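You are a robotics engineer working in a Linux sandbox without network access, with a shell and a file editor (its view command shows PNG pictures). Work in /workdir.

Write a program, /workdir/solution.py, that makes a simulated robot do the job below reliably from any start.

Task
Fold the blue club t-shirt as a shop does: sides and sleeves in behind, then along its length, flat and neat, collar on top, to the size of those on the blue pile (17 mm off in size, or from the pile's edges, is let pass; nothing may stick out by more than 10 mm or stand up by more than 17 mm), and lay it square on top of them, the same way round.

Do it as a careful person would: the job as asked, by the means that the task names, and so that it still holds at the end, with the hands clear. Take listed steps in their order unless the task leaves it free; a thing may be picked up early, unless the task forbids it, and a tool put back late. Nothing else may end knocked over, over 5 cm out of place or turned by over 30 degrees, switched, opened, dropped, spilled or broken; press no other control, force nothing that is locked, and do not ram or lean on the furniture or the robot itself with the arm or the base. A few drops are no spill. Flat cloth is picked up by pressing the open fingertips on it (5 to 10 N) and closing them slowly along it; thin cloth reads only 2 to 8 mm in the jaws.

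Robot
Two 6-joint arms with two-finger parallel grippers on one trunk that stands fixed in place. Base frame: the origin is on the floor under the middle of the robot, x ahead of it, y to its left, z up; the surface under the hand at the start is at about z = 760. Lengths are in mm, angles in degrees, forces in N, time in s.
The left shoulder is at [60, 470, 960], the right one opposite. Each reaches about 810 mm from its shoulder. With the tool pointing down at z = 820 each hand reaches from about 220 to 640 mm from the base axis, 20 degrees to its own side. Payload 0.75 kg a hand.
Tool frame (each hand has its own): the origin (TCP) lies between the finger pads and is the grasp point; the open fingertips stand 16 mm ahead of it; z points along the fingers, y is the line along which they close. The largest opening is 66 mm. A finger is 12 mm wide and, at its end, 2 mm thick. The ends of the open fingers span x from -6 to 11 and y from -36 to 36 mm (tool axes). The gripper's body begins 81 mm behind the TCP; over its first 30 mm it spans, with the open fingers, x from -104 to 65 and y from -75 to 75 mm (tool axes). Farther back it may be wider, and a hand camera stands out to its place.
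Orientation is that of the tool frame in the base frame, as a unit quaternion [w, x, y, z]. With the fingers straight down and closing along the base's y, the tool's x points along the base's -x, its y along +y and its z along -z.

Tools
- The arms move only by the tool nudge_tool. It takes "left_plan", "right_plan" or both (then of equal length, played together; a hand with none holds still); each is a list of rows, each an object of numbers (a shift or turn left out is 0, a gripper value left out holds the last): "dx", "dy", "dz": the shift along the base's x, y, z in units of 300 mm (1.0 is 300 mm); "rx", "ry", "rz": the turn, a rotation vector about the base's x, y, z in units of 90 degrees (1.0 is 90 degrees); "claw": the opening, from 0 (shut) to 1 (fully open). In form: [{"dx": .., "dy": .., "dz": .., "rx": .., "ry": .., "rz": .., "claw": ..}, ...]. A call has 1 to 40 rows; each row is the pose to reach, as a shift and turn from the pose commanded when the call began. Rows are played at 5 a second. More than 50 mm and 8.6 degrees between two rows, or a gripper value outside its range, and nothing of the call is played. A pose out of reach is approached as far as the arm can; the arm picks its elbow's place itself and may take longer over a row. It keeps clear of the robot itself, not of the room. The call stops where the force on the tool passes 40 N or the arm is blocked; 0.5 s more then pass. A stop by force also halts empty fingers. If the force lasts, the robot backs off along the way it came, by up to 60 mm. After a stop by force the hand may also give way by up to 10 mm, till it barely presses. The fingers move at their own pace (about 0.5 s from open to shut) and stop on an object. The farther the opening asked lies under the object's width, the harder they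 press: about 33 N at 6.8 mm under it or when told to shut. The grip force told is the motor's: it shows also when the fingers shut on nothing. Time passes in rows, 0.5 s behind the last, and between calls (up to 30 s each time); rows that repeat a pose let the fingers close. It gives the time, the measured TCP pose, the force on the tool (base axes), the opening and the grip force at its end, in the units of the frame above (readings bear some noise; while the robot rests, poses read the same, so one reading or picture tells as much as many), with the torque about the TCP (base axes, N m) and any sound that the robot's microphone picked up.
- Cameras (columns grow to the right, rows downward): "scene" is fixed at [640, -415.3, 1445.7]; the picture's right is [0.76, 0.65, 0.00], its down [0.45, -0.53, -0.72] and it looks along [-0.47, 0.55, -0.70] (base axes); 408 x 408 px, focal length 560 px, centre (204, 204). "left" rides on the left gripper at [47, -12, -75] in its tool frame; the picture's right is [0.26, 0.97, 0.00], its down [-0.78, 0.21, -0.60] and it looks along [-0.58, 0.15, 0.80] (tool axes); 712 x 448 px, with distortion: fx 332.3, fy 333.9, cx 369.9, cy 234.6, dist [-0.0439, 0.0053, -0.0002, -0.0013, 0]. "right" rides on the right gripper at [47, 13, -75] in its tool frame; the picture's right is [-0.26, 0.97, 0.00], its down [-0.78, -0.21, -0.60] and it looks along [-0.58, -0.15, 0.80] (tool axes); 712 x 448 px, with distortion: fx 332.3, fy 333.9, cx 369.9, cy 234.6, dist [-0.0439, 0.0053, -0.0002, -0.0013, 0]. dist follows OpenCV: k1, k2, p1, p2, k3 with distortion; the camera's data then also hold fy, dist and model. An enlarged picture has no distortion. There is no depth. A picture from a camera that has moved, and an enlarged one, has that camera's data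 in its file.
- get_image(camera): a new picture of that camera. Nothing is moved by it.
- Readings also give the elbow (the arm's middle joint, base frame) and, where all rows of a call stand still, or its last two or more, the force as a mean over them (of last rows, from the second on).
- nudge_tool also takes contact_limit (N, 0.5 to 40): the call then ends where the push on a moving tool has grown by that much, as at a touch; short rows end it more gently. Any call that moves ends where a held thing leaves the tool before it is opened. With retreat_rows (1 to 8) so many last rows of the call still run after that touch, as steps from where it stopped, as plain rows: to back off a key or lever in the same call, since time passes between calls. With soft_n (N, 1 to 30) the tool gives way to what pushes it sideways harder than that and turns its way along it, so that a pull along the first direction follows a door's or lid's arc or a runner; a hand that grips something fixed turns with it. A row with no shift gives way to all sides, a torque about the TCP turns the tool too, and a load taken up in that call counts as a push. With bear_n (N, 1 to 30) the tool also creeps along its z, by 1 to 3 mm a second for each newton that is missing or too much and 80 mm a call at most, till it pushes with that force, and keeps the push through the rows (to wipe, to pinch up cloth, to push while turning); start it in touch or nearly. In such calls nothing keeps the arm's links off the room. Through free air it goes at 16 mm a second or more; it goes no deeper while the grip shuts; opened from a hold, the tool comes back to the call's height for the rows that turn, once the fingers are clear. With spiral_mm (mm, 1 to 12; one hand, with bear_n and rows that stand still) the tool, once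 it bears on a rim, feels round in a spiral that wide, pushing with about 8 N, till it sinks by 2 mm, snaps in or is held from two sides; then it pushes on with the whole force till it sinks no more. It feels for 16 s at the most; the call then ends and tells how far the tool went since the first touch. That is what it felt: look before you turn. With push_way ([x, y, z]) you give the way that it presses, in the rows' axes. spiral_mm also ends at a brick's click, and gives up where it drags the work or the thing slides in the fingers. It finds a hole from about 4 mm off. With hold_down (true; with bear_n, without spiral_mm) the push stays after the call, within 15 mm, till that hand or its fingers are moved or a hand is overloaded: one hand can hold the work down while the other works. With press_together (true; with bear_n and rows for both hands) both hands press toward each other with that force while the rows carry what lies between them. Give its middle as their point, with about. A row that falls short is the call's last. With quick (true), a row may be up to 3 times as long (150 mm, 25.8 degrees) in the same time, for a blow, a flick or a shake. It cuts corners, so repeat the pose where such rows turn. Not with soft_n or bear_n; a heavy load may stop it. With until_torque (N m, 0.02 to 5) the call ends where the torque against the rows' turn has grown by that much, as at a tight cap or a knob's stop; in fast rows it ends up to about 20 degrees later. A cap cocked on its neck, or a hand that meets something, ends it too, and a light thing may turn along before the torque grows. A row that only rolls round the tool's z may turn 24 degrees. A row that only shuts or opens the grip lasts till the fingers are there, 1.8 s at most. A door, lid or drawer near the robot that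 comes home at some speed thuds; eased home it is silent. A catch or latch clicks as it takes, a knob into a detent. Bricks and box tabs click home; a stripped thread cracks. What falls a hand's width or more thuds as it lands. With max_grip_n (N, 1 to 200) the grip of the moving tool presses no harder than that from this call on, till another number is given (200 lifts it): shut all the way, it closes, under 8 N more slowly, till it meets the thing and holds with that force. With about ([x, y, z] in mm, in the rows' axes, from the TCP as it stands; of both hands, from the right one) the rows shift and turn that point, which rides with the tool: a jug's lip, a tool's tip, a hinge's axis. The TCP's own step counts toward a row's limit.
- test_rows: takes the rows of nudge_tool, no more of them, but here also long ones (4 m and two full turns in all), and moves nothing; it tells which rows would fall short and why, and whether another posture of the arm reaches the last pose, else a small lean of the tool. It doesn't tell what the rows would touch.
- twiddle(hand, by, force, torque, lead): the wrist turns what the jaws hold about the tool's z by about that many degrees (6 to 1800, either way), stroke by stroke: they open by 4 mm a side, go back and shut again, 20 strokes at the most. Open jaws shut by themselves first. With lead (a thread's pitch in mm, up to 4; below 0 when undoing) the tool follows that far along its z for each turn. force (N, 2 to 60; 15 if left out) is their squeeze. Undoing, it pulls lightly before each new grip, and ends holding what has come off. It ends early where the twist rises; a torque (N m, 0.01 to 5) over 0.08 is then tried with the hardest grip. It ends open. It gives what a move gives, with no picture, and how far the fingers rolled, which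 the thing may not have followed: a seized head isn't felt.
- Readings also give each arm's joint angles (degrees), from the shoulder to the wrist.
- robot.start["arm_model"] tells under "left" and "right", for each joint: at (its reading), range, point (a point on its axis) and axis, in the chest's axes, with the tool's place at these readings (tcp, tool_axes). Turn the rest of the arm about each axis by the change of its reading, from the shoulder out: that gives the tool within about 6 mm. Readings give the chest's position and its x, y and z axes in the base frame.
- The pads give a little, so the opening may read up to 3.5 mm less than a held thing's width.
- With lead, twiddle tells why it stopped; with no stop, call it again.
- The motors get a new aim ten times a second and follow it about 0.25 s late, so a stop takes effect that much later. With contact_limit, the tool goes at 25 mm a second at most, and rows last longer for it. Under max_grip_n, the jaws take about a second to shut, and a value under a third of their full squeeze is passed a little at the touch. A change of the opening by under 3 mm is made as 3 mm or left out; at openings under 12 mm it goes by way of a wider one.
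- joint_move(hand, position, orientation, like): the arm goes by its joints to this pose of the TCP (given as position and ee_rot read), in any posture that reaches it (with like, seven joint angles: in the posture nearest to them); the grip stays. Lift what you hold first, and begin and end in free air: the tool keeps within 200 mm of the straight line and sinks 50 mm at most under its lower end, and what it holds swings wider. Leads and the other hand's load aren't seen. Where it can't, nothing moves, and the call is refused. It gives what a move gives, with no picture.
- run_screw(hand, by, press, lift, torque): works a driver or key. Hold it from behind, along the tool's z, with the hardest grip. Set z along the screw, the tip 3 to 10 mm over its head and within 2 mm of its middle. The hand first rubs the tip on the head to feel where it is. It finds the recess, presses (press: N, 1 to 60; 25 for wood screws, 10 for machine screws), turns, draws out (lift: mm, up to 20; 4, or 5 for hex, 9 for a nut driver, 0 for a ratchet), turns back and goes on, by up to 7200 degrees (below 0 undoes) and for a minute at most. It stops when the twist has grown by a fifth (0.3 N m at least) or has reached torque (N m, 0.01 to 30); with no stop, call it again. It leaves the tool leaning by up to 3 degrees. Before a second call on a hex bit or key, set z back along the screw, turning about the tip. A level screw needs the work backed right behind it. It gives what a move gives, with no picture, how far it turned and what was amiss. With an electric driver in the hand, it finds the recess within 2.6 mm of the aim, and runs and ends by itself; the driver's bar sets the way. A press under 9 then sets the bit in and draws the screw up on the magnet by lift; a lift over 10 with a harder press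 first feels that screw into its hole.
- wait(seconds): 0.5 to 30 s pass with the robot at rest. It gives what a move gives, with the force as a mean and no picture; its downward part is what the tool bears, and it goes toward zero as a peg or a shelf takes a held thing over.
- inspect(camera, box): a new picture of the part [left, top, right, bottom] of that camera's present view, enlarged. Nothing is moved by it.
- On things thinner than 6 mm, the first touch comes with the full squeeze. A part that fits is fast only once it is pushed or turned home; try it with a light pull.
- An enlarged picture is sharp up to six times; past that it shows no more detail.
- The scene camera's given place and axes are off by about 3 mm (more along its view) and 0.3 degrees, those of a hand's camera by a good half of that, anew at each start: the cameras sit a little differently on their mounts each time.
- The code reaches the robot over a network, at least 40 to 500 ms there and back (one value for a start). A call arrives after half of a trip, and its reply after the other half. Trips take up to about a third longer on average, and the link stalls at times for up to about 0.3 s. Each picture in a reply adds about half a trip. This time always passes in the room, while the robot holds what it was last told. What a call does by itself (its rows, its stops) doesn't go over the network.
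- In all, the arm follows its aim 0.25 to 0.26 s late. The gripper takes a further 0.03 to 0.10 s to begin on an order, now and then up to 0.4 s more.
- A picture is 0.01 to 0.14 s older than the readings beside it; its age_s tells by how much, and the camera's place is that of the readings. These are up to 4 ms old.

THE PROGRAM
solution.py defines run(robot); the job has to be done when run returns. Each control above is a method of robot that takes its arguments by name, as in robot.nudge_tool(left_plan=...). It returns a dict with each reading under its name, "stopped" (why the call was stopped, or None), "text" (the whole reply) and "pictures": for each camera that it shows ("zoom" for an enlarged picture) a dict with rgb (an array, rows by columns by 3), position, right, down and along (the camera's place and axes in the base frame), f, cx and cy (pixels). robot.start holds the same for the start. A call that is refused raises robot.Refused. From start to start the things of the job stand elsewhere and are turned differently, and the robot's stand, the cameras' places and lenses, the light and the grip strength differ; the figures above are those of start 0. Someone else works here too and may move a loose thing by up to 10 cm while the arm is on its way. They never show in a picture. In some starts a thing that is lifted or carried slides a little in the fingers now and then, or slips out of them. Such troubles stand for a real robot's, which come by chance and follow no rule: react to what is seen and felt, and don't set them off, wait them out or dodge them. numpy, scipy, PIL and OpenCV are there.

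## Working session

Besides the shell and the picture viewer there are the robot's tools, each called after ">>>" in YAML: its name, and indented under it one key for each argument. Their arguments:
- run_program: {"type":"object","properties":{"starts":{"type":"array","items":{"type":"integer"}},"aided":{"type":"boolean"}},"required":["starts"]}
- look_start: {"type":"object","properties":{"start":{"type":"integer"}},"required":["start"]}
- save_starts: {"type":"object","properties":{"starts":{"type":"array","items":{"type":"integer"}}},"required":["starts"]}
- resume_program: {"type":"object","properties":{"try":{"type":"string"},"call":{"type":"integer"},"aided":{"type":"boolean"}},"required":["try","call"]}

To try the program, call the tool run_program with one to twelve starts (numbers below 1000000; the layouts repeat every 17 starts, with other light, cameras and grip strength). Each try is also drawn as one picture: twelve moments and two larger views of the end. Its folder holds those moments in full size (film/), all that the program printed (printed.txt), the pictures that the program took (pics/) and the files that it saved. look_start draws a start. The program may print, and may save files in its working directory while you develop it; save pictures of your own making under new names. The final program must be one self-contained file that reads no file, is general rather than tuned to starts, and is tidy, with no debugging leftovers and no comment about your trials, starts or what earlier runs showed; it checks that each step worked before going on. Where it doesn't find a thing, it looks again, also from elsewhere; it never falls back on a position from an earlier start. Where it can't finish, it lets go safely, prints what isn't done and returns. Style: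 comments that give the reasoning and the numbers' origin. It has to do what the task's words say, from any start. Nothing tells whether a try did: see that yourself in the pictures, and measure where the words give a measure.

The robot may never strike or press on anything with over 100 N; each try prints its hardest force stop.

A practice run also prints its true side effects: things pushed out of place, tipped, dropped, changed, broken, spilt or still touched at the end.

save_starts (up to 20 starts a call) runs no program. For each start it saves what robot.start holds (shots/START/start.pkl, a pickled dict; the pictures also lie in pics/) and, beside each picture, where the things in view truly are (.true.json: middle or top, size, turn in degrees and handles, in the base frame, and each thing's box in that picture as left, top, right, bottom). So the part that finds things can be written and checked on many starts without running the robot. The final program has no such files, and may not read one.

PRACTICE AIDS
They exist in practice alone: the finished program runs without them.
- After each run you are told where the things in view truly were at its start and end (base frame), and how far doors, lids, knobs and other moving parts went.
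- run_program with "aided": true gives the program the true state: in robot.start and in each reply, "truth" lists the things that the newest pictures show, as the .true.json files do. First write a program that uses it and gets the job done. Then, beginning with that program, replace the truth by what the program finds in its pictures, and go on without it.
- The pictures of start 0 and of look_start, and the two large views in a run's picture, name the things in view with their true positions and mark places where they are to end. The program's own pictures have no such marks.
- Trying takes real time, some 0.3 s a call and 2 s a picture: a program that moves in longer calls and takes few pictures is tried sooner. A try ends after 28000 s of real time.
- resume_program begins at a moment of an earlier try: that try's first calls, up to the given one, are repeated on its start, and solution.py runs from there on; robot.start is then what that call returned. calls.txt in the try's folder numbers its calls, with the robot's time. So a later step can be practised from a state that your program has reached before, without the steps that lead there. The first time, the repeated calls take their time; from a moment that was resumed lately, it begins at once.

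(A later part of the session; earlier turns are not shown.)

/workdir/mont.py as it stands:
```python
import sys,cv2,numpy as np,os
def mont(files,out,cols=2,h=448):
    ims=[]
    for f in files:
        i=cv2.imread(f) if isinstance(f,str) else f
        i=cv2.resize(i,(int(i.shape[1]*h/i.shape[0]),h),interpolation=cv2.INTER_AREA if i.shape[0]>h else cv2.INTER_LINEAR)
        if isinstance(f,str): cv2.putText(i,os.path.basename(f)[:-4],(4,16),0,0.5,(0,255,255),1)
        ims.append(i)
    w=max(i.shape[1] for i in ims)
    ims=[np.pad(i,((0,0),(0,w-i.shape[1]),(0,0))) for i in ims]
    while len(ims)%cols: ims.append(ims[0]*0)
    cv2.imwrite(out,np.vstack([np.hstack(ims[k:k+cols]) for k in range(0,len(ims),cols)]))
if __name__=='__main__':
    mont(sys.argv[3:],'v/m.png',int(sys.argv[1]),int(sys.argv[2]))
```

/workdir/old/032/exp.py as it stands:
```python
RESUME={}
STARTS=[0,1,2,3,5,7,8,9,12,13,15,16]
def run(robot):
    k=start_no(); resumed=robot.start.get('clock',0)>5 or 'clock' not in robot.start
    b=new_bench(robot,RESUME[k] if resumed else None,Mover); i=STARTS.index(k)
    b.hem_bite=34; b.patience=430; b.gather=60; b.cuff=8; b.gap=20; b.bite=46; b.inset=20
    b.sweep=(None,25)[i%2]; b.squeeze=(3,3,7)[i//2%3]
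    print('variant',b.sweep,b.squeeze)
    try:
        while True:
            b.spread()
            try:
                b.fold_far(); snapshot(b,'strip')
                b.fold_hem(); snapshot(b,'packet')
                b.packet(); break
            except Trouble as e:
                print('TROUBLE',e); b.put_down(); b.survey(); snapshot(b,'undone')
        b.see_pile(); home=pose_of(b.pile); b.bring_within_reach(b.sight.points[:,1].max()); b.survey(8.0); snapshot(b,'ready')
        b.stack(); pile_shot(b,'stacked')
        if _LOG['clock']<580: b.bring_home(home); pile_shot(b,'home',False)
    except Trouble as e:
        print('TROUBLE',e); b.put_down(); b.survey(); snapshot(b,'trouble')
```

```bash
cd /workdir && cat src/f_fold.py; cat exp.py; cat src/dbg.py xlib.py
```

```text
# ---------------------------------------------------------------- spreading and folding

HALF_WIDTH = 92.0
PACKET_LENGTH = 222.0
HEM_PINCH, SHOULDER = np.array([12.0, 149.0]), np.array([361.0, 158.0])
DOWN_SLEEVE = unit(SLEEVE_TIP - SHIRT[4])


class Folder(Bench):

    def left_bound(self):
        """The y up to which the shirt and the left hand may go without touching the pile."""
        return min(self.pile(PILE_OUTLINE)[:, 1].min() - 55, 60.0)

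    def line_out(self, pick):
        """Lay the shirt in a line to the right, from the first tip that `pick` names and the right hand reaches."""
        def choose():
            return next(filter(None, (self.stances({"right": (spot, bearing(out))}) for spot, out in pick())), None)

        self.take(choose, {"right": 42.0})
        self.lay_line(np.array([self.edge + 150, 15.0]), np.array([self.edge + 170, -505.0]))
        self.survey()

    def line_ends(self):
        return self.stances({hand: (spot, bearing(out)) for hand, (spot, out) in zip(HANDS, self.sight.ends())})

    def diagonal(self):
        """A shirt that was laid by both sleeves has its hem flat and far: the poses that take the hem's
        left corner, or the side as near to it as the arm reaches, and the right sleeve. Else None."""
        lie = Lie(self.sight, cut(SHIRT, (200, 0), (1, 0)))
        print('DBG T', round(lie.misfit, 1), round(lie.frame.angle))
        if lie.misfit > 4.5 or abs(wrap(lie.frame.angle - 180)) > 30:
            return None
        tip, out = self.sight.tip(heading(-110))
        spots = (lie.frame((d, -HEM_PINCH[1] + 4)) for d in np.arange(HEM_PINCH[0], 150, 8))
        return next(filter(None, (self.stances({"left": (spot, -40), "right": (tip, bearing(out))}, 40) for spot in spots)), None)

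    def open_out(self, choose):
        """Take the shirt by two far tips and lay it toward the robot: a sleeve comes to lie flat on the far side."""
        self.take(choose, both(36.0))
        left, right = (self.rig.pose(hand).tip[:2] for hand in HANDS)
        lying, laid = Frame(left, bearing(right - left)), Frame((max(self.edge + 20, 270.0), self.left_bound()), -90)
        hold = Hold(self, lying)
        d = hold.d
        hold.move((lying, d, 0, 70), (laid, d, 365, 370), stay=3)
        hold.move((laid, d, 365, 345), (laid, d, 30, 32), (laid, d, 0, 20), step=30)
        self.let_go(both(30.0))
        self.survey()

    def hem_spot(self, frame, side, radius):
        """Where to pinch the hem's corner on this side; None if it isn't within `radius` of its place."""
        corner = np.array([0, SHIRT_SIDE])
        found = self.sight.corner(frame(corner * (1, side)), unit((-1, side)) @ frame.axes, radius)
        return None if found is None else found + ((HEM_PINCH - corner) * (1, side)) @ frame.axes

    def far_side(self):
        """The lie of a far side that is flat, with its hem on the left, and the poses that take it; else None."""
        lie, side = flat_side(self.sight) or (None, 0)
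        if side == 1 and abs(wrap(lie.frame.angle + 90)) < 75:
            frame = lie.frame
            poses = self.stances({"left": (self.hem_spot(frame, 1, 120), frame.angle),
                                  "right": (frame(SHOULDER + DOWN_SLEEVE * self.gather / 2), frame.angle + bearing(DOWN_SLEEVE) - 90)}, wrap(-90 - frame.angle))
            return poses and (lie, poses)
        return None

    def turn_over(self):
        """Hang the shirt by the hem's corner and the shoulder of its far side and lay it toward the robot.

        If it comes to lie on its face, that side is folded over at once, and True is returned.
        """
        lies = []

        def choose():
            lie, poses = self.far_side() or (None, None)
            lies.append(lie)
            return poses

        openings = {"left": 34.0, "right": self.gather}
        self.take(choose, openings)
        lying, fold = lies[-1].frame, lies[-1].front
        laid = Frame((max(self.edge + 117, 390.0), 5.0) if fold else (max(self.edge + 140, 400.0), min(self.left_bound(), 40.0)), -90)
        hold = Hold(self, lying)
        d = HEM_PINCH[0] + np.array([0, min(SHOULDER[0] - HEM_PINCH[0] + 3, np.ptp(hold.d) + 40)])
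        print('DBG side hold', hold.d, hold.n, d)
        middle = Frame((lying((0, SHIRT_SIDE)) + laid((0, 215))) / 2, -90 + wrap(lying.angle + 90) / 2)
        drop = np.array([0, 24])
        hold.move((lying, hold.d, hold.n - drop, 60), (middle, d, 0, 250 + drop), (laid, d, (215, 270), 405 + drop), stay=3)
        lay = (laid, d, (215, 270), 385 + drop), (laid, d, 185, 288 + drop), (laid, d, -70, 65 + drop)
        if fold:
            hold.move(*lay, (laid, d, (-122, -140), (40, 55)), step=25)
            hold.lower(*((laid, d, n, height) for n, height in (((-92, -88), (42, 62)), ((-68, -35), (32, 50)), ((-54, 0), (20, 34)), ((-50, -4), (10, 13)))))
            dbg_hang(self, 'over', at(laid((200, 0)), 30), 240)
        else:
            hold.move(*lay, (laid, d, -135 - drop, 20), step=25)
        self.let_go(openings)
        self.survey()
        return fold

    def near_fold(self, frame):
        """How far from the shirt's middle the near fold lies, at the hem and at the sleeve's tip, and how crooked it is."""
        ds = np.arange(20.0, 380, 10)
        widths = np.array([self.sight.reach(frame((d, -HALF_WIDTH)), -frame.axes[1], 45) + HALF_WIDTH for d in ds])
        line = np.polyfit(ds, widths, 1)
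        return np.polyval(line, (HEM_PINCH[0], SLEEVE_TIP[0])), np.abs(widths - np.polyval(line, ds)).max()

    def half_folded(self):
        """The lie of the shirt on its face with a neat near fold; None if it lies otherwise."""
        lie = Lie(self.sight, cut(SHIRT, (0, -70), (0, -1)))
        widths, crooked = self.near_fold(lie.frame)
        print('DBG half', round(lie.misfit, 1), lie.front, lie.frame.origin, round(lie.frame.angle), widths, round(crooked))
        neat = lie.misfit < 4.3 and np.abs(widths - (82, 88)).max() < 20 and crooked < 12
        return lie if neat and not lie.front else None

    def loose_tips(self):
        """The tip that stands off from the line last held, as hanging from that one unrolls the rest; then others."""
        sight = self.sight
        (left, _), (right, _) = sight.ends()
        way = across(unit(left - right))
        off = (sight.points - left) @ way
        return [sight.tip(way * np.sign(off.max() + off.min()))] + self.right_tips()

    def right_tips(self):
        return [self.sight.tip(heading(way), 18) for way in (-90, -135, 180)]

    def sleeve_tips(self):
        """The tip of a sleeve that lies flat, if there is one."""
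        lie, side = flat_side(self.sight) or (None, 0)
        return [(lie.frame((SLEEVE_TIP - (3, 14)) * (1, side)), np.array([0, side]) @ lie.frame.axes)] if lie else []

    def spread(self):
        """Work the heap open till it lies face down with its near side folded in."""
        for round in range(12):
            if _LOG['clock'] > self.patience: break
            _LOG['round'] = tag = _LOG.get('round', -1) + 1
            try:
                if self.far_side():
                    done = self.turn_over() and self.half_folded()
                    snapshot(self, 'b%d_turn' % tag)
                    if done:
                        return
                    continue
                if self.diagonal():
                    self.open_out(self.diagonal)
                    snapshot(self, 'b%d_diag' % tag)
                    continue
                if self.sleeve_tips():
                    self.line_out(lambda: self.sleeve_tips() + self.right_tips())
                else:
                    self.line_out(self.loose_tips if tag else self.right_tips)
                    snapshot(self, 'b%d_first' % tag, state=False)
                    self.line_out(lambda: self.sight.ends())
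                snapshot(self, 'b%d_line' % tag, state=False)
                self.open_out(self.line_ends)
                snapshot(self, 'b%d_open' % tag)
            except Trouble as trouble:
                print('TROUBLE', trouble)
                self.put_down()
                self.survey()
                snapshot(self, 'b%d_trouble' % tag, state=False)
        raise Trouble("the shirt could not be spread out")

    def fold_far(self):
        """Roll the far side over, low, by the hem's corner and the sleeve's tip, till the strip is as wide as the pile."""
        frames = []

        def choose():
            lie = self.half_folded()
            if lie is None:
                raise Trouble("the near fold has come undone")
            frame = lie.frame
            frames.append(frame)
            tip = self.sight.corner(frame(SLEEVE_TIP), unit((0.2, 1)) @ frame.axes, 32)
            return self.stances({"left": (self.hem_spot(frame, 1, 32), frame.angle),
                                 "right": (None if tip is None else tip + (-5, -self.cuff) @ frame.axes, frame.angle)})

        self.take(choose, both(32.0))
        frame = frames[-1]
        hold = Hold(self, frame)
        d, fold = hold.d + (-1, 4), np.array([165, 180]) - self.near_fold(frame)[0] + (14, 19)
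        print('DBG far', 'hold', hold.d, hold.n, 'fold', fold)
        flap = hold.n - fold
        hold.lower(*((frame, d, fold + flap * share, height) for share, height in
                     ((0.9, (20, 30)), (0.45, (36, 65)), (0, (42, 78)), (-0.55, (32, 58)), (-1, (10, 19)))))
        self.let_go(both(32.0), -frame.axes[1])
        self.survey(8.0)

    def sides(self, frame, ds):
        """The n of the folded shirt's two sides at each d: the right one, then the left one."""
        return np.array([[side * (self.sight.reach(frame((d, side * 85)), frame.axes[1] * side, 50) + 85) for side in (-1, 1)] for d in ds])

    def end(self, frame, d, way, ns):
        """The d of the folded shirt's end near `d` at each n; `way` is 1 toward the collar, else -1."""
        return np.array([d + way * self.sight.reach(frame((d, n)), frame.axes[0] * way, 55) for n in ns])

    def centred(self, frame, ds):
        """The frame moved onto the line midway between the sides."""
        slope, offset = np.polyfit(ds, self.sides(frame, ds).mean(1), 1)
        return Frame(frame((0, offset)), frame.angle + np.degrees(slope))

    def strip(self):
        """The frame of the shirt with both sides folded in, from the middle of its hem; its collar is on the right."""
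        frame = Lie(self.sight, between(86, -86), whole=True).frame
        frame = frame if abs(wrap(frame.angle + 90)) < 90 else Frame(frame((SHIRT_LENGTH - 10, 0)), frame.angle + 180)
        ds = np.arange(20, 381, 20)
        frame = self.centred(frame, ds)
        sides, ns = self.sides(frame, ds), np.arange(-60, 61, 10)
        print('DBG strip', frame.origin, round(frame.angle), 'widths', np.ptp(sides, axis=1)[::3], 'hem', self.end(frame, 0, -1, ns)[::3],
              'collar', self.end(frame, 410, 1, np.arange(-75, 76, 15)))
        if np.abs(sides).max() > 103 or np.abs(sides[ds > 200]).min() < 70:
            raise Trouble("the sides are not folded in straight")
        return frame

    def fold_hem(self):
        """Lift the hem, draw the strip toward the middle of the table by it, and lay the hem on the shoulders."""
        frames = []

        def choose():
            frame = self.strip()
            frames.append(frame)
            ns = self.sides(frame, (15, 25, 35)).mean(0) + (14, -14)
            return self.stances({hand: (frame((d + 12, n)), frame.angle + 90) for hand, d, n in zip(HANDS, self.end(frame, 0, -1, ns), ns)})

        self.take(choose, both(self.hem_bite), 1.2)
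        lying, ns, ds = frames[-1], np.arange(-75.0, 76, 5), np.arange(320.0, 385, 4)
        ends = self.end(lying, 410, 1, ns)
        shoulders, top = np.vstack([np.c_[ends, ns]] + [np.c_[ds, side] for side in self.sides(lying, ds).T]), ends.mean()
        hold = Hold(self, lying)
        # The pinch that lies farther in has less cloth below it; both must pull alike, or the strip swerves.
        n, ahead = hold.n + (-2, 2), hold.d - hold.d.mean()
        laid = Frame(lying((lying((top, 0))[1] + 188, 0)), lying.angle)
        print('DBG hem', 'hold', hold.d, hold.n, 'laid', laid.origin, laid.angle, 'top', top)
        hold.move((lying, hold.d, n, 45), (lying, ahead - 25, n, 120), (laid, 92 + 0.7 * ahead, n, 190 - 0.7 * ahead), step=22, stay=1)
        hold.move(*((laid, d, n, height - 0.7 * ahead) for d, height in ((125, 178), (200, 150), (280, 110))), step=22)
        views = self.look(HANDS)
        dump_views('hemmid', views, laid=(laid.origin, laid.angle), edge=self.edge, shoulders=shoulders)
        laid = self.slid(laid, shoulders, views)
        land = top - self.gap - 28 - ahead / 2
        hold.lower((laid, land - 25, n, 60), (laid, land, n, 22), step=22)
        self.let_go(both(self.hem_bite), laid.axes[0])
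        self.survey(8.0)

    def slid(self, frame, outline, views):
        """The frame moved to where these views show the outline, which is that of an end toward the collar."""
        blue, seen = blue_in(views, 5.0)
        depth, known = depth_in(shrink(grow(blue, 2), 2)), shrink(seen, 3)
        shifts = np.mgrid[-45:46:1.5, -45:46:3].reshape(2, -1).T
        points = frame(outline + shifts[:, None])
        off = np.where(sample(known, points) > 0.5, np.minimum(np.abs(sample(depth, points)), 8), 4).mean(1)
        best = np.argmin(off + 0.02 * np.abs(shifts[:, 1]))
        print('DBG slid', shifts[best], off[best])
        return Frame(frame(shifts[best]), frame.angle)

    def packet(self):
        """The frame of the folded shirt, from the middle of its fold toward the collar, and its length."""
        box = mirrored([(0, 90), (PACKET_LENGTH - 10, 90)])
        frame = Lie(self.sight, box, whole=True).frame
        frame = Frame(frame(box.mean(0)), -90 + wrap(2 * (frame.angle + 90)) / 2)
        ds, ns = np.arange(-80, 71, 10), np.arange(-60, 61, 10)
        frame = self.centred(frame, ds)
        fold, collar, sides = self.end(frame, -110, -1, ns), self.end(frame, 110, 1, ns), self.sides(frame, ds)
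        print('DBG packet', frame.origin, round(frame.angle), 'width', np.ptp(sides, axis=1)[::3], 'fold', fold[::3], 'collar', collar)
        length = collar.max() - fold.mean()
        if not 200 < length < 275 or np.abs(sides).max() > 105:
            raise Trouble("the folded shirt is not of the pile's size")
        return Frame(frame((fold.mean(), 0)), frame.angle), length
RESUME={5:'/workdir/runs/032_start5/strip.pkl'}
def shots(b,name):
    V=b.look(HANDS)
    cv2.imwrite('h_'+name+'.png',np.hstack([v.rgb[...,::-1] for v in V]))
def table_shot(b,name,F):
    b.rig.go({'right':outlook(OVER_PILE)['right']})
    arm=b.rig.arms['left']; b.rig.go({'left':arm.gaze(at(F.origin,25),30,-15,380)}); V=b.look(['left'])
    b.rig.go({'left':Pose(at(F((0,270)),75),tool_axes(F.angle-95,42),JAWS)}); V+=b.look(['left'])
    b.rig.go({'left':b.rig.pose('left').shifted(UP*100)})
    t=shirt_truth(); print(name,'corners',F.local(np.array(t['corners'])).round().tolist(),'own',F.local(np.array(t['own_corners'])).round().tolist(),'neck',F.local(np.array(t['neck'])),'top',t['top_z'])
    im,_=top_view(V[:1],20); im=np.ascontiguousarray(im[...,::-1])
    M=np.float32([to_cells(F((150,150))),to_cells(F((150,-150))),to_cells(F((-150,150)))])
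    im=cv2.warpAffine(im,cv2.getAffineTransform(M,np.float32([(0,0),(450,0),(0,450)])),(450,450),flags=cv2.INTER_CUBIC)
    cv2.rectangle(im,(int(1.5*(150-94.5)),int(1.5*(150-114.5))),(int(1.5*(150+94.5)),int(1.5*(150+114.5))),(0,255,255),1)
    cv2.imwrite(name+'.png',im); cv2.imwrite(name+'_side.png',V[1].rgb[::-1,::-1,::-1])
def hem(self,collar_y=-140,out=30):
    frames=[]
    def choose():
        frame=self.strip(); frames.append(frame)
        ns=self.sides(frame,(15,25,35)).mean(0)+(14,-14)
        return self.stances({hand:(frame((d+12,n)),frame.angle+90) for hand,d,n in zip(HANDS,self.end(frame,0,-1,ns),ns)})
    self.take(choose,both(self.hem_bite),1.2)
    lying,ns,ds=frames[-1],np.arange(-75.0,76,5),np.arange(320.0,385,4)
    ends=self.end(lying,410,1,ns)
    shoulders=np.vstack([np.c_[ends,ns]]+[np.c_[ds,side] for side in self.sides(lying,ds).T])
    hold=Hold(self,lying)
    n,ahead=hold.n+(-2,2),hold.d-hold.d.mean()
    collar=np.array([lying((420,0))[0]+out,collar_y]); angle=lying.angle-np.degrees(out/250)*0.6
    laid=Frame(collar-heading(angle)*420,angle)
    print('DBG hem','hold',hold.d,hold.n,'laid',laid.origin,laid.angle,'top',ends.mean())
    hold.move((lying,hold.d,n,45),(lying,ahead-25,n,120),(laid,92+0.7*ahead,n,190-0.7*ahead),step=22,stay=1)
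    hold.move(*((laid,d,n,height-0.7*ahead) for d,height in ((125,178),(200,150),(280,110))),step=22)
    views=self.look(HANDS)
    dump_views('hemmid',views,laid=(laid.origin,laid.angle),edge=self.edge,shoulders=shoulders)
    laid=self.slid(laid,shoulders,views)
    land=ends.mean()-self.gap-ahead/2
    hold.lower((laid,land-25,n,60),(laid,land,n,22),step=22)
    self.let_go(both(self.hem_bite),laid.axes[0])
    self.survey(8.0)
def lay_b(b,target,top):
    packets=[]
    def choose():
        frame,length=b.packet(); packets.append((frame,length))
        ns=b.sides(frame,length-np.array([65,55,45])).mean(0)+(13,-13)
        ds=[b.end(frame,length-20,1,n+np.array([-4,0,4])).mean()-b.inset for n in ns]
        print('DBG spots',ns,ds)
        return b.stances({hand:(frame((d,n)),frame.angle+90) for hand,d,n in zip(HANDS,ds,ns)},wrap(target.angle+180-frame.angle)+35,90)
    b.take(choose,both(b.bite),1.0,-1.0)
    lying,length=packets[-1]; hold=Hold(b,lying); L=226
    n=hold.n+(-2,2); S=424-(length-hold.d)-b.bite/2+4; last=S-(424-L); hem=424-L-13
    print('DBG hold',hold.d,hold.n,length,S)
    laid=Frame(target((-L/2,0)),target.angle+180)
    middle=Frame((lying((40,0))+laid((-hem+25,0)))/2,lying.angle+wrap(laid.angle-lying.angle)/2)
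    hold.move((lying,hold.d-5,n,45),(lying,hold.d*0.7,n,150),(lying,90,n,260),(lying,50,n,S+top+20),step=20,stay=3)
    dbg_hang(b,'hang0',half=260)
    hold.move((middle,0,n,S+top+20),(laid,-hem+5,n,S+top+15),step=20,stay=4)
    dbg_hang(b,'hang1',half=260); shots(b,'hang1')
    hold.move(*((laid,-hem+5+s,n,S+top+dz-s) for s,dz in ((30,8),(100,10),(200,14))),step=18)
    dbg_hang(b,'half',half=220); shots(b,'half')
    hold.lower(*((laid,-last*ahead,n,top+last*up+15) for ahead,up in ((0.05,0.9),(0.4,0.78),(0.72,0.5),(0.92,0.22),(1.0,0.03))))
    b.let_go(both(b.bite),target.axes[0])
def run(robot):
    k=start_no()
    b=new_bench(robot,RESUME[k],Mover)
    b.hem_bite=34; b.bite=46; b.inset=19; b.sweep=None; b.squeeze=200; b.gap=80
    try:
        F=Frame((410,20),0)
        hem(b); snapshot(b,'packet'); b.sweep=20; lay_b(b,F,0); table_shot(b,'stacked',F)
    except Trouble as e:
        print('TROUBLE',e)

import pickle, time, os
np.set_printoptions(precision=1, suppress=True, linewidth=160)
_LOG = dict(n=0, t0=time.time(), truth=None, clock=0)
class Spy:
    def __init__(s, robot):
        s._r = robot; s.start = robot.start; s.Refused = robot.Refused; s.calls = 0
        _LOG['truth'] = robot.start.get('truth')
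    def __getattr__(s, name):
        fn = getattr(s._r, name)
        def call(**kw):
            t = time.time(); r = fn(**kw); s.calls += 1; _LOG['calls'] = _LOG.get('calls', 0) + 1
            if r.get('truth'): _LOG['truth'] = r['truth'] + [t for t in _LOG['truth'] or [] if t['name'] not in [u['name'] for u in r['truth']]]
            if 'left_position' in r:
                _LOG['clock'] = r['clock']
                hs = [h for h in HANDS if h + '_plan' in kw] or HANDS
                extra = [l for l in r['text'].split('\n') if not l.startswith(('left_', 'right_', 'chest', 'clock', 'left joints', 'right joints'))]
                opts = {k: v for k, v in kw.items() if not k.endswith('_plan')}
                print(f"   #{_LOG['calls']} t={r['clock']} real={time.time()-t:.0f} n={len(kw.get(hs[0]+'_plan', []))} {opts or ''}",
                      *[f"{h[0]}:{r[h+'_position']} w={r[h+'_grip_width']} F={r[h+'_ft_force']}" for h in hs], ' | '.join(extra)[:260], *([r[h+'_joint angles'] for h in hs] if 'out of reach' in r['text'] else []))
            return r
        return call
def shirt_truth():
    for t in _LOG['truth'] or []:
        if t['name'].startswith('blue'): return t
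def save_state(name, obj):
    pickle.dump((obj, _LOG.get('calls', 0)), open(name + '.pkl', 'wb'))
def save_top(name, views, marks=(), height=0.0):
    im, _ = top_view(views, height)
    im = np.ascontiguousarray(im[..., ::-1])
    for k, p in enumerate(marks):
        c = tuple(np.int32(np.round(to_cells(p))))
        cv2.circle(im, c, 3, [(0,255,0),(0,255,255),(255,0,255),(255,255,0),(255,255,255)][k % 5], -1)
    im = np.ascontiguousarray(im[::-1, ::-1])
    for y in range(-700, 700, 100): cv2.putText(im, str(y), (int(999 - (y + 810) / CELL) - 12, 515), 0, 0.35, (255, 255, 255), 1)
    for x in range(200, 900, 100): cv2.putText(im, str(x), (200, int(519 - (x - 150) / CELL) + 4), 0, 0.35, (255, 255, 255), 1)
    cv2.imwrite(name + '.png', im[40:, 195:930])

def dump_rig(rig, name='state', **extra):
    d = dict(sum=rig.map.sum, weight=rig.map.weight, model=_LOG['model'], calls=_LOG.get('calls', 0), extra=extra,
             arms={h: dict(a.__dict__, aim=a.aim.__dict__) for h, a in rig.arms.items()})
    pickle.dump(d, open(name + '.pkl', 'wb')); print('state', name, 'after call', d['calls'])
def new_rig(robot, path=None):
    robot = Spy(robot)
    if path is None:
        _LOG['model'] = {k: robot.start[k] for k in ('arm_model', 'chest position')}
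        return Rig(robot)
    d = pickle.load(open(path, 'rb'))
    _LOG['model'] = d['model']; _LOG['calls'] = d['calls']
    st = dict(robot.start)
    if 'left_position' not in st: st = dict(robot.wait(seconds=0.5))
    st.update(d['model']); robot.start = st
    rig = Rig(robot)
    rig.map = TableMap.__new__(TableMap); rig.map.sum, rig.map.weight = d['sum'], d['weight']
    for h, a in d['arms'].items():
        if isinstance(a, dict): rig.arms[h].__dict__.update(a); rig.arms[h].aim = Pose(**a['aim'])
        else: rig.arms[h].sightings, rig.arms[h].moves, rig.arms[h].aim = a[0], a[1], Pose(*a[2])
    rig.extra = d['extra']
    return rig
def dump_views(name, views, **extra):
    pickle.dump(([v.__dict__ for v in views], _LOG['truth'], extra), open(name + '.views', 'wb'))
def start_no():
    import re
    m = re.search(r'start(\d+)', os.getcwd()); return int(m.group(1)) if m else -1
import builtins
_F = open('log.txt', 'a', buffering=1) if os.path.basename(os.getcwd()) != 'workdir' else None
def print(*a, **k): builtins.print(*a, **k, file=_F)
def pile_truth():
    T=sorted([t for t in _LOG['truth'] or [] if t['name'].startswith('folded')],key=lambda t:-t['centre'][2])
    return [(np.array(t['centre'][:2]),t['yaw']+90,t['tilt'],t['centre'][2]) for t in T]
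def snapshot(b,name,marks=(),lines=(),state=True):
    """top picture + views + resumable state"""
    s=b.sight; t=shirt_truth()
    tm=(t['own_corners']+[t['neck']]) if t else []
    if t: print(name,'truth',np.array(tm).tolist(),'top',t['top_z'],'open',t['lies_open'])
    im,_=top_view(s.views,6); im=np.ascontiguousarray(im[...,::-1])
    for c in cv2.findContours(s.cloth.astype(np.uint8),cv2.RETR_EXTERNAL,cv2.CHAIN_APPROX_SIMPLE)[0]: cv2.polylines(im,[c],True,(0,255,255),1)
    for l in lines: cv2.polylines(im,[np.int32(np.round(to_cells(np.array(l))))],True,(255,0,255),1)
    for k,p in enumerate(tm): cv2.circle(im,tuple(np.int32(np.round(to_cells(np.array(p))))),3,[(0,255,0),(0,255,255),(255,0,255),(255,255,0),(255,255,255)][k%5],-1)
    for p in marks: cv2.drawMarker(im,tuple(np.int32(np.round(to_cells(np.array(p))))),(0,0,255),cv2.MARKER_CROSS,9,2)
    r0=int((b.edge-70-150)/CELL); im=np.ascontiguousarray(im[r0:r0+400,110:760][::-1,::-1])
    cv2.putText(im,f"{start_no()} {name} e={b.edge:.0f} t={_LOG['clock']:.0f}",(4,392),0,0.6,(0,255,255),1)
    cv2.imwrite(name+'.png',im)
    dump_views(name,s.views,edge=b.edge,pile=(b.pile.origin,b.pile.angle))
    if state:
        rig=b.rig
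        d=dict(sum=rig.map.sum,weight=rig.map.weight,model=_LOG['model'],calls=_LOG.get('calls',0),edge=b.edge,pile=(b.pile.origin,b.pile.angle),views=[v.__dict__ for v in s.views],truth=_LOG['truth'],
               arms={h:dict(a.__dict__,aim=a.aim.__dict__,pile=None) for h,a in rig.arms.items()})
        pickle.dump(d,open(name+'.pkl','wb')); print('state',name,'after call',d['calls'])
def new_bench(robot,path=None,cls=None):
    robot=Spy(robot); cls=cls or Bench
    if path is None:
        _LOG['model']={k:robot.start[k] for k in ('arm_model','chest position')}
        return cls(robot)
    d=pickle.load(open(path,'rb')); _LOG['model']=d['model']; _LOG['calls']=d['calls']; _LOG['truth']=d['truth']
    st=dict(robot.start)
    if 'left_position' not in st: st=dict(robot.wait(seconds=0.5))
    st.update(d['model']); robot.start=st
    b=cls.__new__(cls); b.rig=rig=Rig(robot); b.edge=d['edge']
    rig.map=TableMap.__new__(TableMap); rig.map.sum,rig.map.weight=d['sum'],d['weight']
    for h,a in d['arms'].items(): rig.arms[h].__dict__.update(a); rig.arms[h].aim=Pose(**a['aim'])
    b.set_pile(Frame(*d['pile'])); V=[]
    for x in d['views']: v=View.__new__(View); v.__dict__.update(x); V.append(v)
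    b.sight=Sight(V,b.pile)
    return b
def zoom(b,name,p,half=230):
    v=View(b.rig.robot.start['pictures']['scene'],'scene') if 'scene' in b.rig.robot.start.get('pictures',{}) else View(b.rig.robot.get_image(camera='scene')['pictures']['scene'],'scene')
    c=v.project(np.array(p,float)); r=half*560/norm(np.array(p)-v.place)
    c=np.clip(c,r,408-r) if r<204 else np.array([204,204]); r=min(r,204)
    im=b.rig.robot.inspect(camera='scene',box=[int(c[0]-r),int(c[1]-r),int(c[0]+r),int(c[1]+r)])['pictures']['zoom']['rgb']
    im=np.ascontiguousarray(np.asarray(im)[...,::-1]); cv2.putText(im,f"{start_no()} {name}",(4,im.shape[0]-8),0,0.8,(0,255,255),2); cv2.imwrite('z_'+name+'.png',im)
def dbg_hang(b,name,p=None,half=170):
    if p is None: p=np.mean([b.rig.pose(h).tip for h in HANDS],0); p[2]=(p[2]+TABLE_Z+20)/2
    zoom(b,name,p,half)
    t=shirt_truth()
    if t: print(name,'own',np.array(t['own_corners']+[t['neck']]).astype(int).tolist(),'top',t['top_z'],'w',[b.rig.arms[h].opening for h in HANDS])
def pile_shot(b,name,side=True):
    b.rig.go({'right':outlook(OVER_PILE)['right']})
    V=[]; arm=b.rig.arms['left']; c=at(b.pile.origin,PILE_TOP+25)
    for turn,lean,dist in ((30,-15,380),(30,0,380)):
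        b.rig.go({'left':arm.gaze(c,turn,lean,dist)}); V+=b.look(['left'])
    if side:
        b.rig.go({'left':Pose(at(b.pile((0,250)),75),tool_axes(b.pile.angle-95,42),JAWS)}); V+=b.look(['left'])
        b.rig.go({'left':b.rig.pose('left').shifted(UP*100)})
    dump_views(name,V,edge=b.edge,pile=(b.pile.origin,b.pile.angle))
    t=shirt_truth(); p,a,_,_=pile_truth()[0]; F=Frame(p,a)
    print(name,'pile',pile_truth(),'seen',pose_of(b.pile)); print(name,'corners',F.local(np.array(t['corners'])).round().tolist(),'neck',F.local(np.array(t['neck'])),'top',t['top_z'])
    im,_=top_view(V[:1],62); im=np.ascontiguousarray(im[...,::-1])
    M=np.float32([to_cells(F((150,150))),to_cells(F((150,-150))),to_cells(F((-150,150)))])
    im=cv2.warpAffine(im,cv2.getAffineTransform(M,np.float32([(0,0),(450,0),(0,450)])),(450,450),flags=cv2.INTER_CUBIC)
    cv2.rectangle(im,(int(1.5*(150-94.5)),int(1.5*(150-114.5))),(int(1.5*(150+94.5)),int(1.5*(150+114.5))),(0,255,255),1)
    cv2.putText(im,f"{start_no()} {name} top={t['top_z']-802:.0f}",(4,442),0,0.6,(0,255,255),2); cv2.imwrite(name+'.png',im)
    if side: cv2.imwrite(name+'_side.png',V[2].rgb[::-1,::-1,::-1])
```

```bash
cd /workdir && ls runs/037_start5 runs/037_start5/film runs/036_start5 | head -100; cat start0/pics/*scene*.json | head -50; ls start0/pics; ls runs | tail -40
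```

```text
runs/036_start5:
calls.txt
film
film.png
h_laid.png
h_regrip.png
hemmid.views
log.txt
packet.pkl
packet.png
packet.views
pics
printed.txt
solution.py
stacked.png
stacked_side.png
z_hang.png
z_hang0.png
z_laid.png

runs/037_start5:
calls.txt
film
film.png
h_half.png
h_hang1.png
hemmid.views
log.txt
packet.pkl
packet.png
packet.views
pics
printed.txt
solution.py
stacked.png
stacked_side.png
z_half.png
z_hang0.png
z_hang1.png

runs/037_start5/film:
00_187s.png
01_198s.png
02_209s.png
03_209s.png
04_220s.png
05_233s.png
06_245s.png
07_249s.png
08_255s.png
09_255s.png
10_268s.png
11_281s.png
{"position": [640.0, -415.3, 1445.7], "right": [0.7617, 0.648, 0.0], "down": [0.4509, -0.53, -0.7182], "along": [-0.4654, 0.547, -0.6958], "f": 560.5, "cx": 204.0, "cy": 204.0, "age_s": 0.087}000_left.json
000_left.png
000_right.json
000_right.png
000_scene.json
000_scene.png
030_start1
030_start12
030_start13
030_start15
030_start16
030_start2
030_start3
030_start5
030_start7
030_start8
030_start9
031_start0
031_start1
031_start12
031_start13
031_start15
031_start16
031_start2
031_start3
031_start5
031_start7
031_start8
031_start9
032_start0
032_start1
032_start12
032_start13
032_start15
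032_start16
032_start2
032_start3
032_start5
032_start7
032_start8
032_start9
033_start5
034_start5
035_start5
036_start5
037_start5
```

View /workdir/start0/pics/000_scene.png

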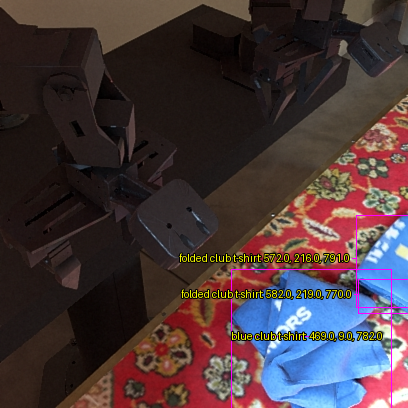

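```bash
cd /workdir && python3 mont.py 3 450 runs/036_start5/packet.png runs/036_start5/z_hang.png runs/036_start5/stacked.png runs/037_start5/z_hang1.png runs/037_start5/stacked.png runs/037_start5/stacked_side.png; grep -v '^   #' runs/037_start5/log.txt | cut -c1-400; cat runs/037_start5/printed.txt | tail -30
```

```text
DBG strip [379.1   1.7] 273 widths [163.  178.  182.5 182.5 190.  193.  183. ] hem [-4.  -0.5 -2.   1.   2.5] collar [404.  412.5 414.5 415.  414.5 416.5 420.5 425.  434.  423.5 414.5]
DBG pinch {'left': (array([ 1.4, -1.7,  4.9]), 2.7, -177, 16), 'right': (array([-0.3, -3.4,  4.1]), 2.7, 3, 8)}
DBG hem hold [11.8 16.9] [-66.2  69.2] laid [439.3 279.9] 268.6955823151015 top 418.0967741935484
DBG slid [ 18. -36.] 2.7538886
DBG lowered {'left': (array([ 2.4, -2.7, -0.4]), 2.4, 179, 16), 'right': (array([-1.8, -1. ,  3.6]), 2.4, -1, 0)}
packet truth [[372.0, -102.0, 784.0], [435.0, -88.0, 771.0], [377.0, -43.0, 779.0], [375.0, -95.0, 770.0], [386.0, -154.0, 762.0]] top 808.0 open 0.3
state packet after call 95
DBG packet [399.9 -30.6] -98 width [195.  187.5 187.  188.5 190.  188.5] fold [-111.  -113.5 -111.5 -114.  -106. ] collar [128.5 135.  130.5 128.5 126.5 127.  126.5 127.  129.  132.  135.5 137.5 125. ]
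DBG spots [-81.   79.5] [np.float64(205.96153846153845), np.float64(203.7948717948718)]
DBG pinch {'left': (array([ 3.9, -3.7,  5.7]), 3.5, -13, 24), 'right': (array([2.6, 4.2, 3.8]), 7.0, -8, 0)}
DBG hold [209.1 199.3] [-76.7  81.5] 248.96153846153845 [365.2 355.3]
hang0 own [[396, 86, 773], [474, 90, 767], [480, 94, 1036], [312, 79, 1044], [416, 13, 1139]] top 1171.0 w [3.5, 6.5]
hang1 own [[484, 50, 762], [512, 36, 768], [506, -88, 1041], [526, 124, 1041], [459, 12, 1124]] top 1162.0 w [3.5, 4.3]
half own [[482, 51, 767], [516, 28, 776], [315, -91, 837], [336, 129, 852], [256, 11, 934]] top 968.0 w [3.5, 4.3]
DBG lowered {'left': (array([-0.1,  0. ,  0.5]), 3.5, -95, 8), 'right': (array([-1.3,  0.1, -2.2]), 4.3, -90, 8)}
stacked corners [[-78.0, -85.0], [78.0, -88.0], [108.0, 86.0], [-68.0, 102.0]] own [[72.0, 31.0], [106.0, 5.0], [-26.0, -110.0], [-10.0, 97.0]] neck [45. -6.] top 823.0
```

View /workdir/v/m.png

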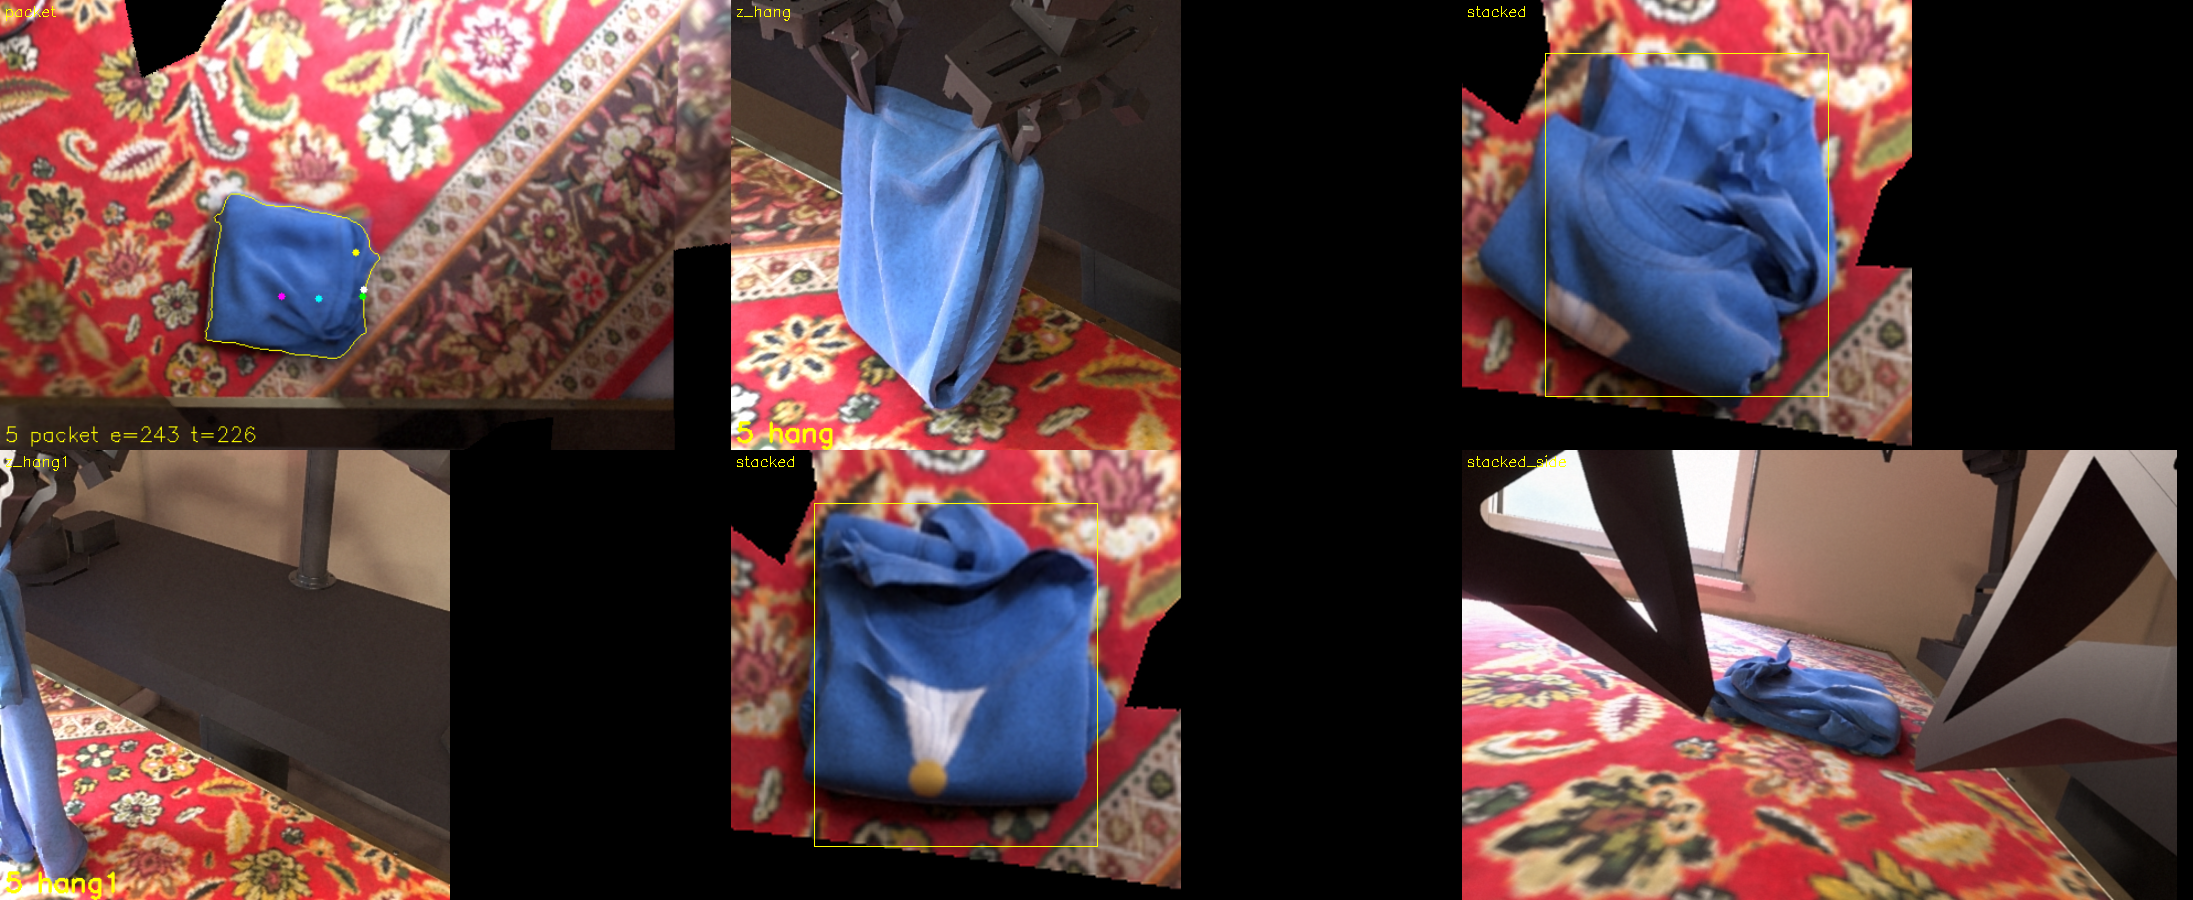

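```bash
cd /workdir && ls -d runs/028* runs/031*/stacked.png runs/032*/stacked.png runs/030*/stacked.png 2>/dev/null; ls runs/028*/; python3 mont.py 4 450 $(ls runs/028*/stacked*.png runs/03[0-2]*/stacked.png 2>/dev/null)
```

```text
runs/028_start1
runs/030_start12/stacked.png
runs/030_start13/stacked.png
runs/032_start3/stacked.png
runs/032_start8/stacked.png
calls.txt
film
film.png
log.txt
packet.pkl
packet.png
packet.views
pics
printed.txt
ready.pkl
ready.png
ready.views
solution.py
trouble.pkl
trouble.png
trouble.views
z_down.png
z_hang.png
z_hemup.png
z_lift.png
z_open.png
z_packet.png
```

View /workdir/v/m.png

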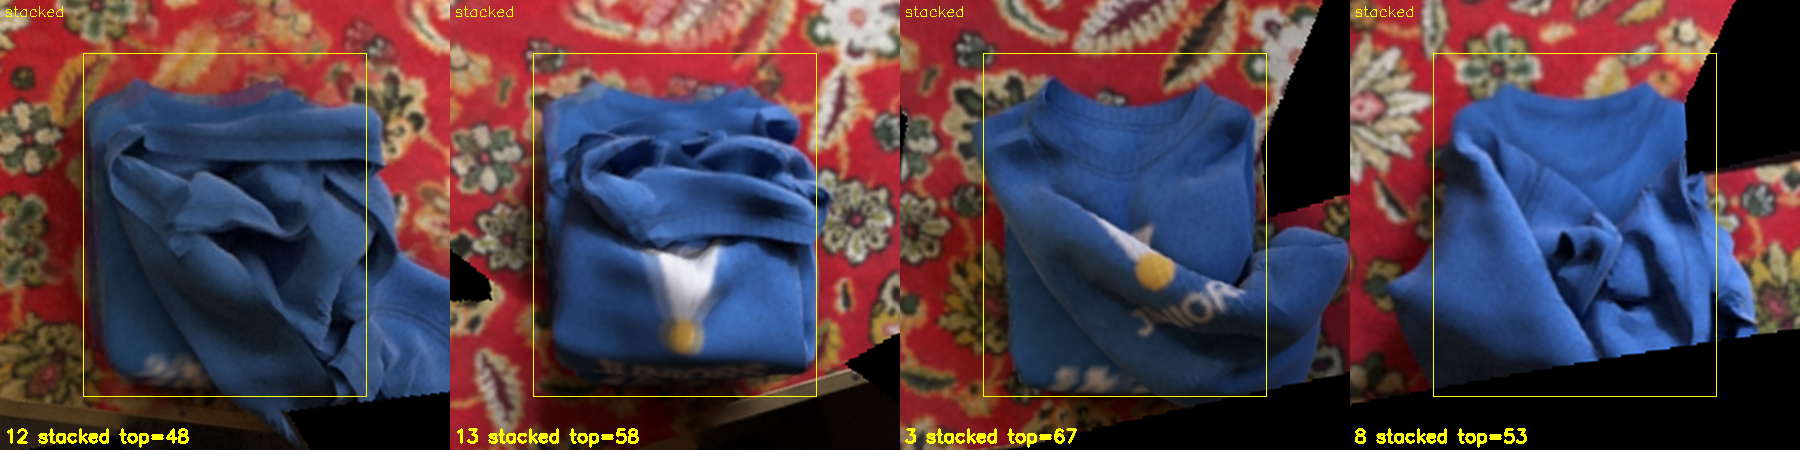

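```bash
cd /workdir && python3 mont.py 3 560 runs/028_start1/z_{hemup,packet,lift,hang,down,open}.png
```

```text
(no output)
```

View /workdir/v/m.png

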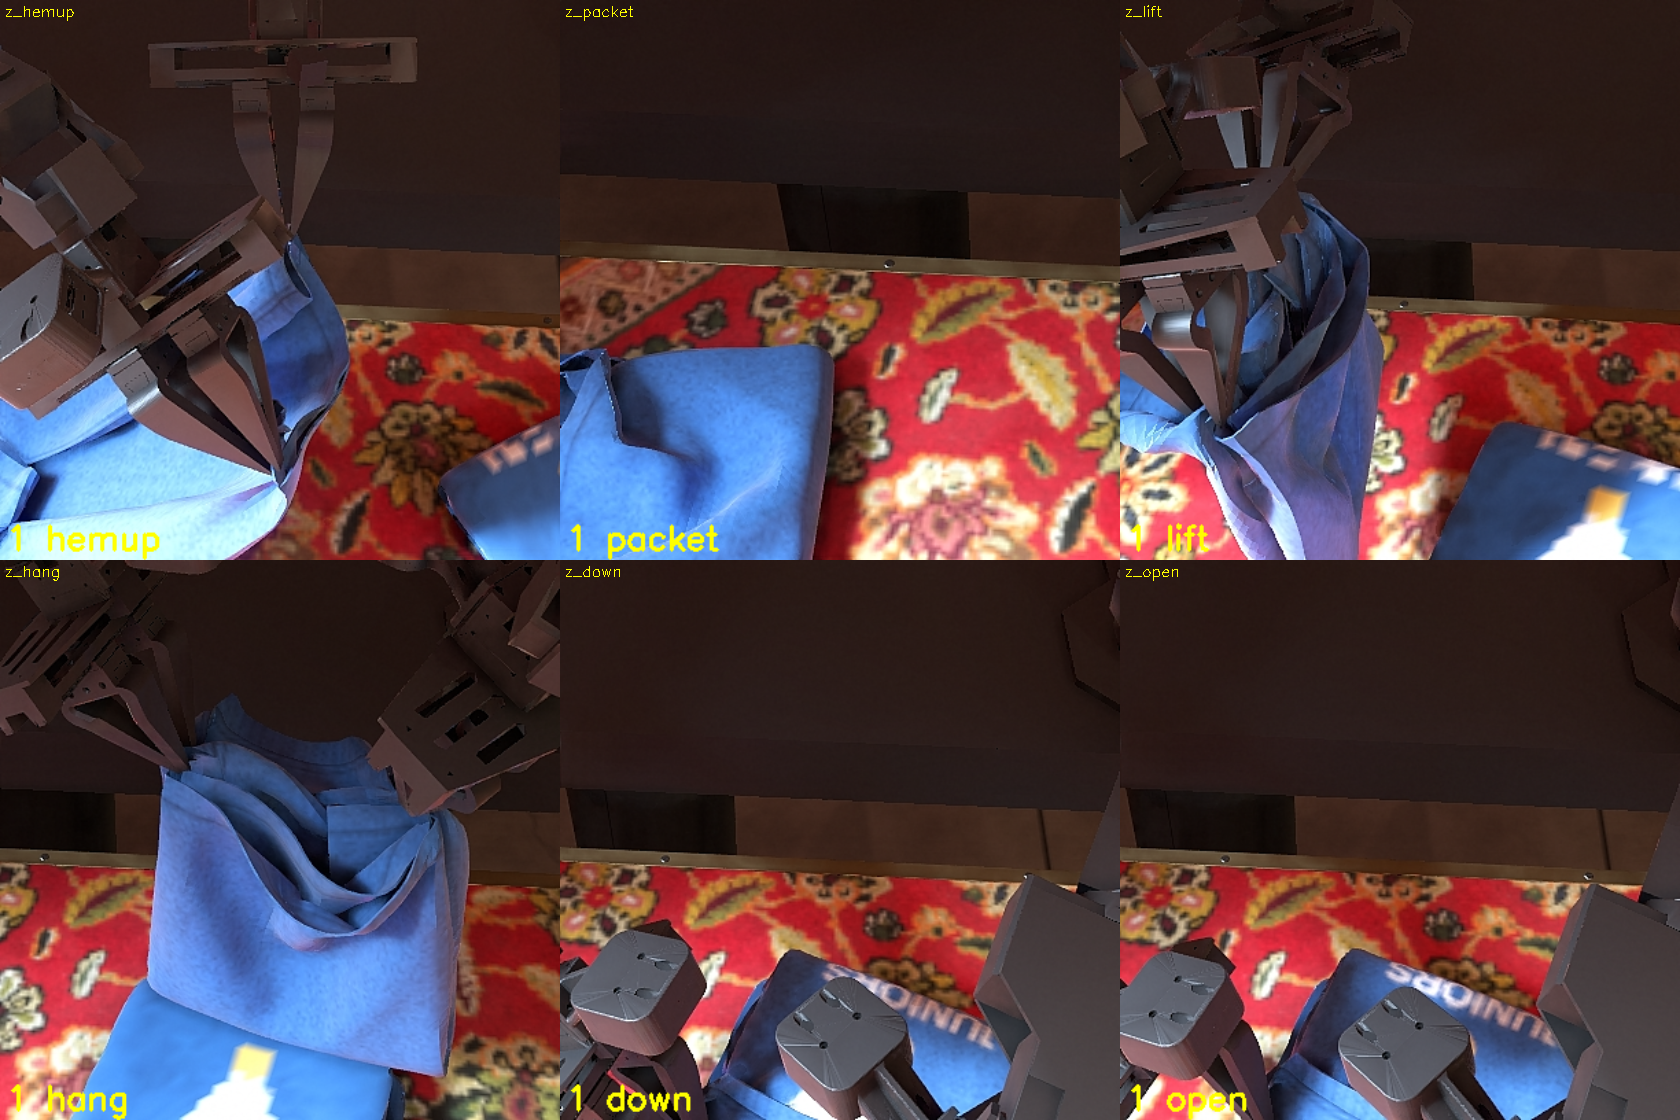

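```bash
cd /workdir && for r in 019 020 021 022 023 024; do for d in runs/${r}_*; do echo $d $(ls $d | grep -E 'png$' | tr '\n' ' '); done; done | cut -c1-260 | head -30
```

```text
runs/019_start12 film.png flat.png fold1.png fold2.png
runs/020_start0 film.png
runs/020_start1 film.png
runs/020_start10 film.png
runs/020_start11 film.png
runs/020_start2 film.png
runs/020_start3 film.png
runs/020_start4 film.png
runs/020_start5 film.png
runs/020_start6 film.png
runs/020_start7 film.png
runs/020_start8 film.png
runs/020_start9 film.png
runs/021_start0 film.png
runs/021_start12 film.png
runs/021_start13 film.png
runs/021_start14 film.png
runs/021_start15 film.png
runs/021_start16 film.png
runs/021_start7 film.png
runs/022_start3 film.png
runs/022_start9 film.png
runs/023_start0 film.png s0.png s1.png s2.png s3.png
runs/023_start1 film.png s0.png s1.png s2.png s3.png
runs/023_start12 film.png s0.png s1.png s2.png s3.png
runs/023_start13 film.png s0.png s1.png s2.png s3.png
runs/023_start14 film.png s0.png s1.png s2.png s3.png trouble44.png trouble56.png trouble68.png
runs/023_start15 film.png s0.png s1.png s2.png s3.png trouble17.png
runs/023_start16 film.png s0.png s1.png s2.png s3.png trouble44.png trouble56.png trouble68.png
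runs/023_start3 film.png s0.png s1.png s2.png s3.png
```

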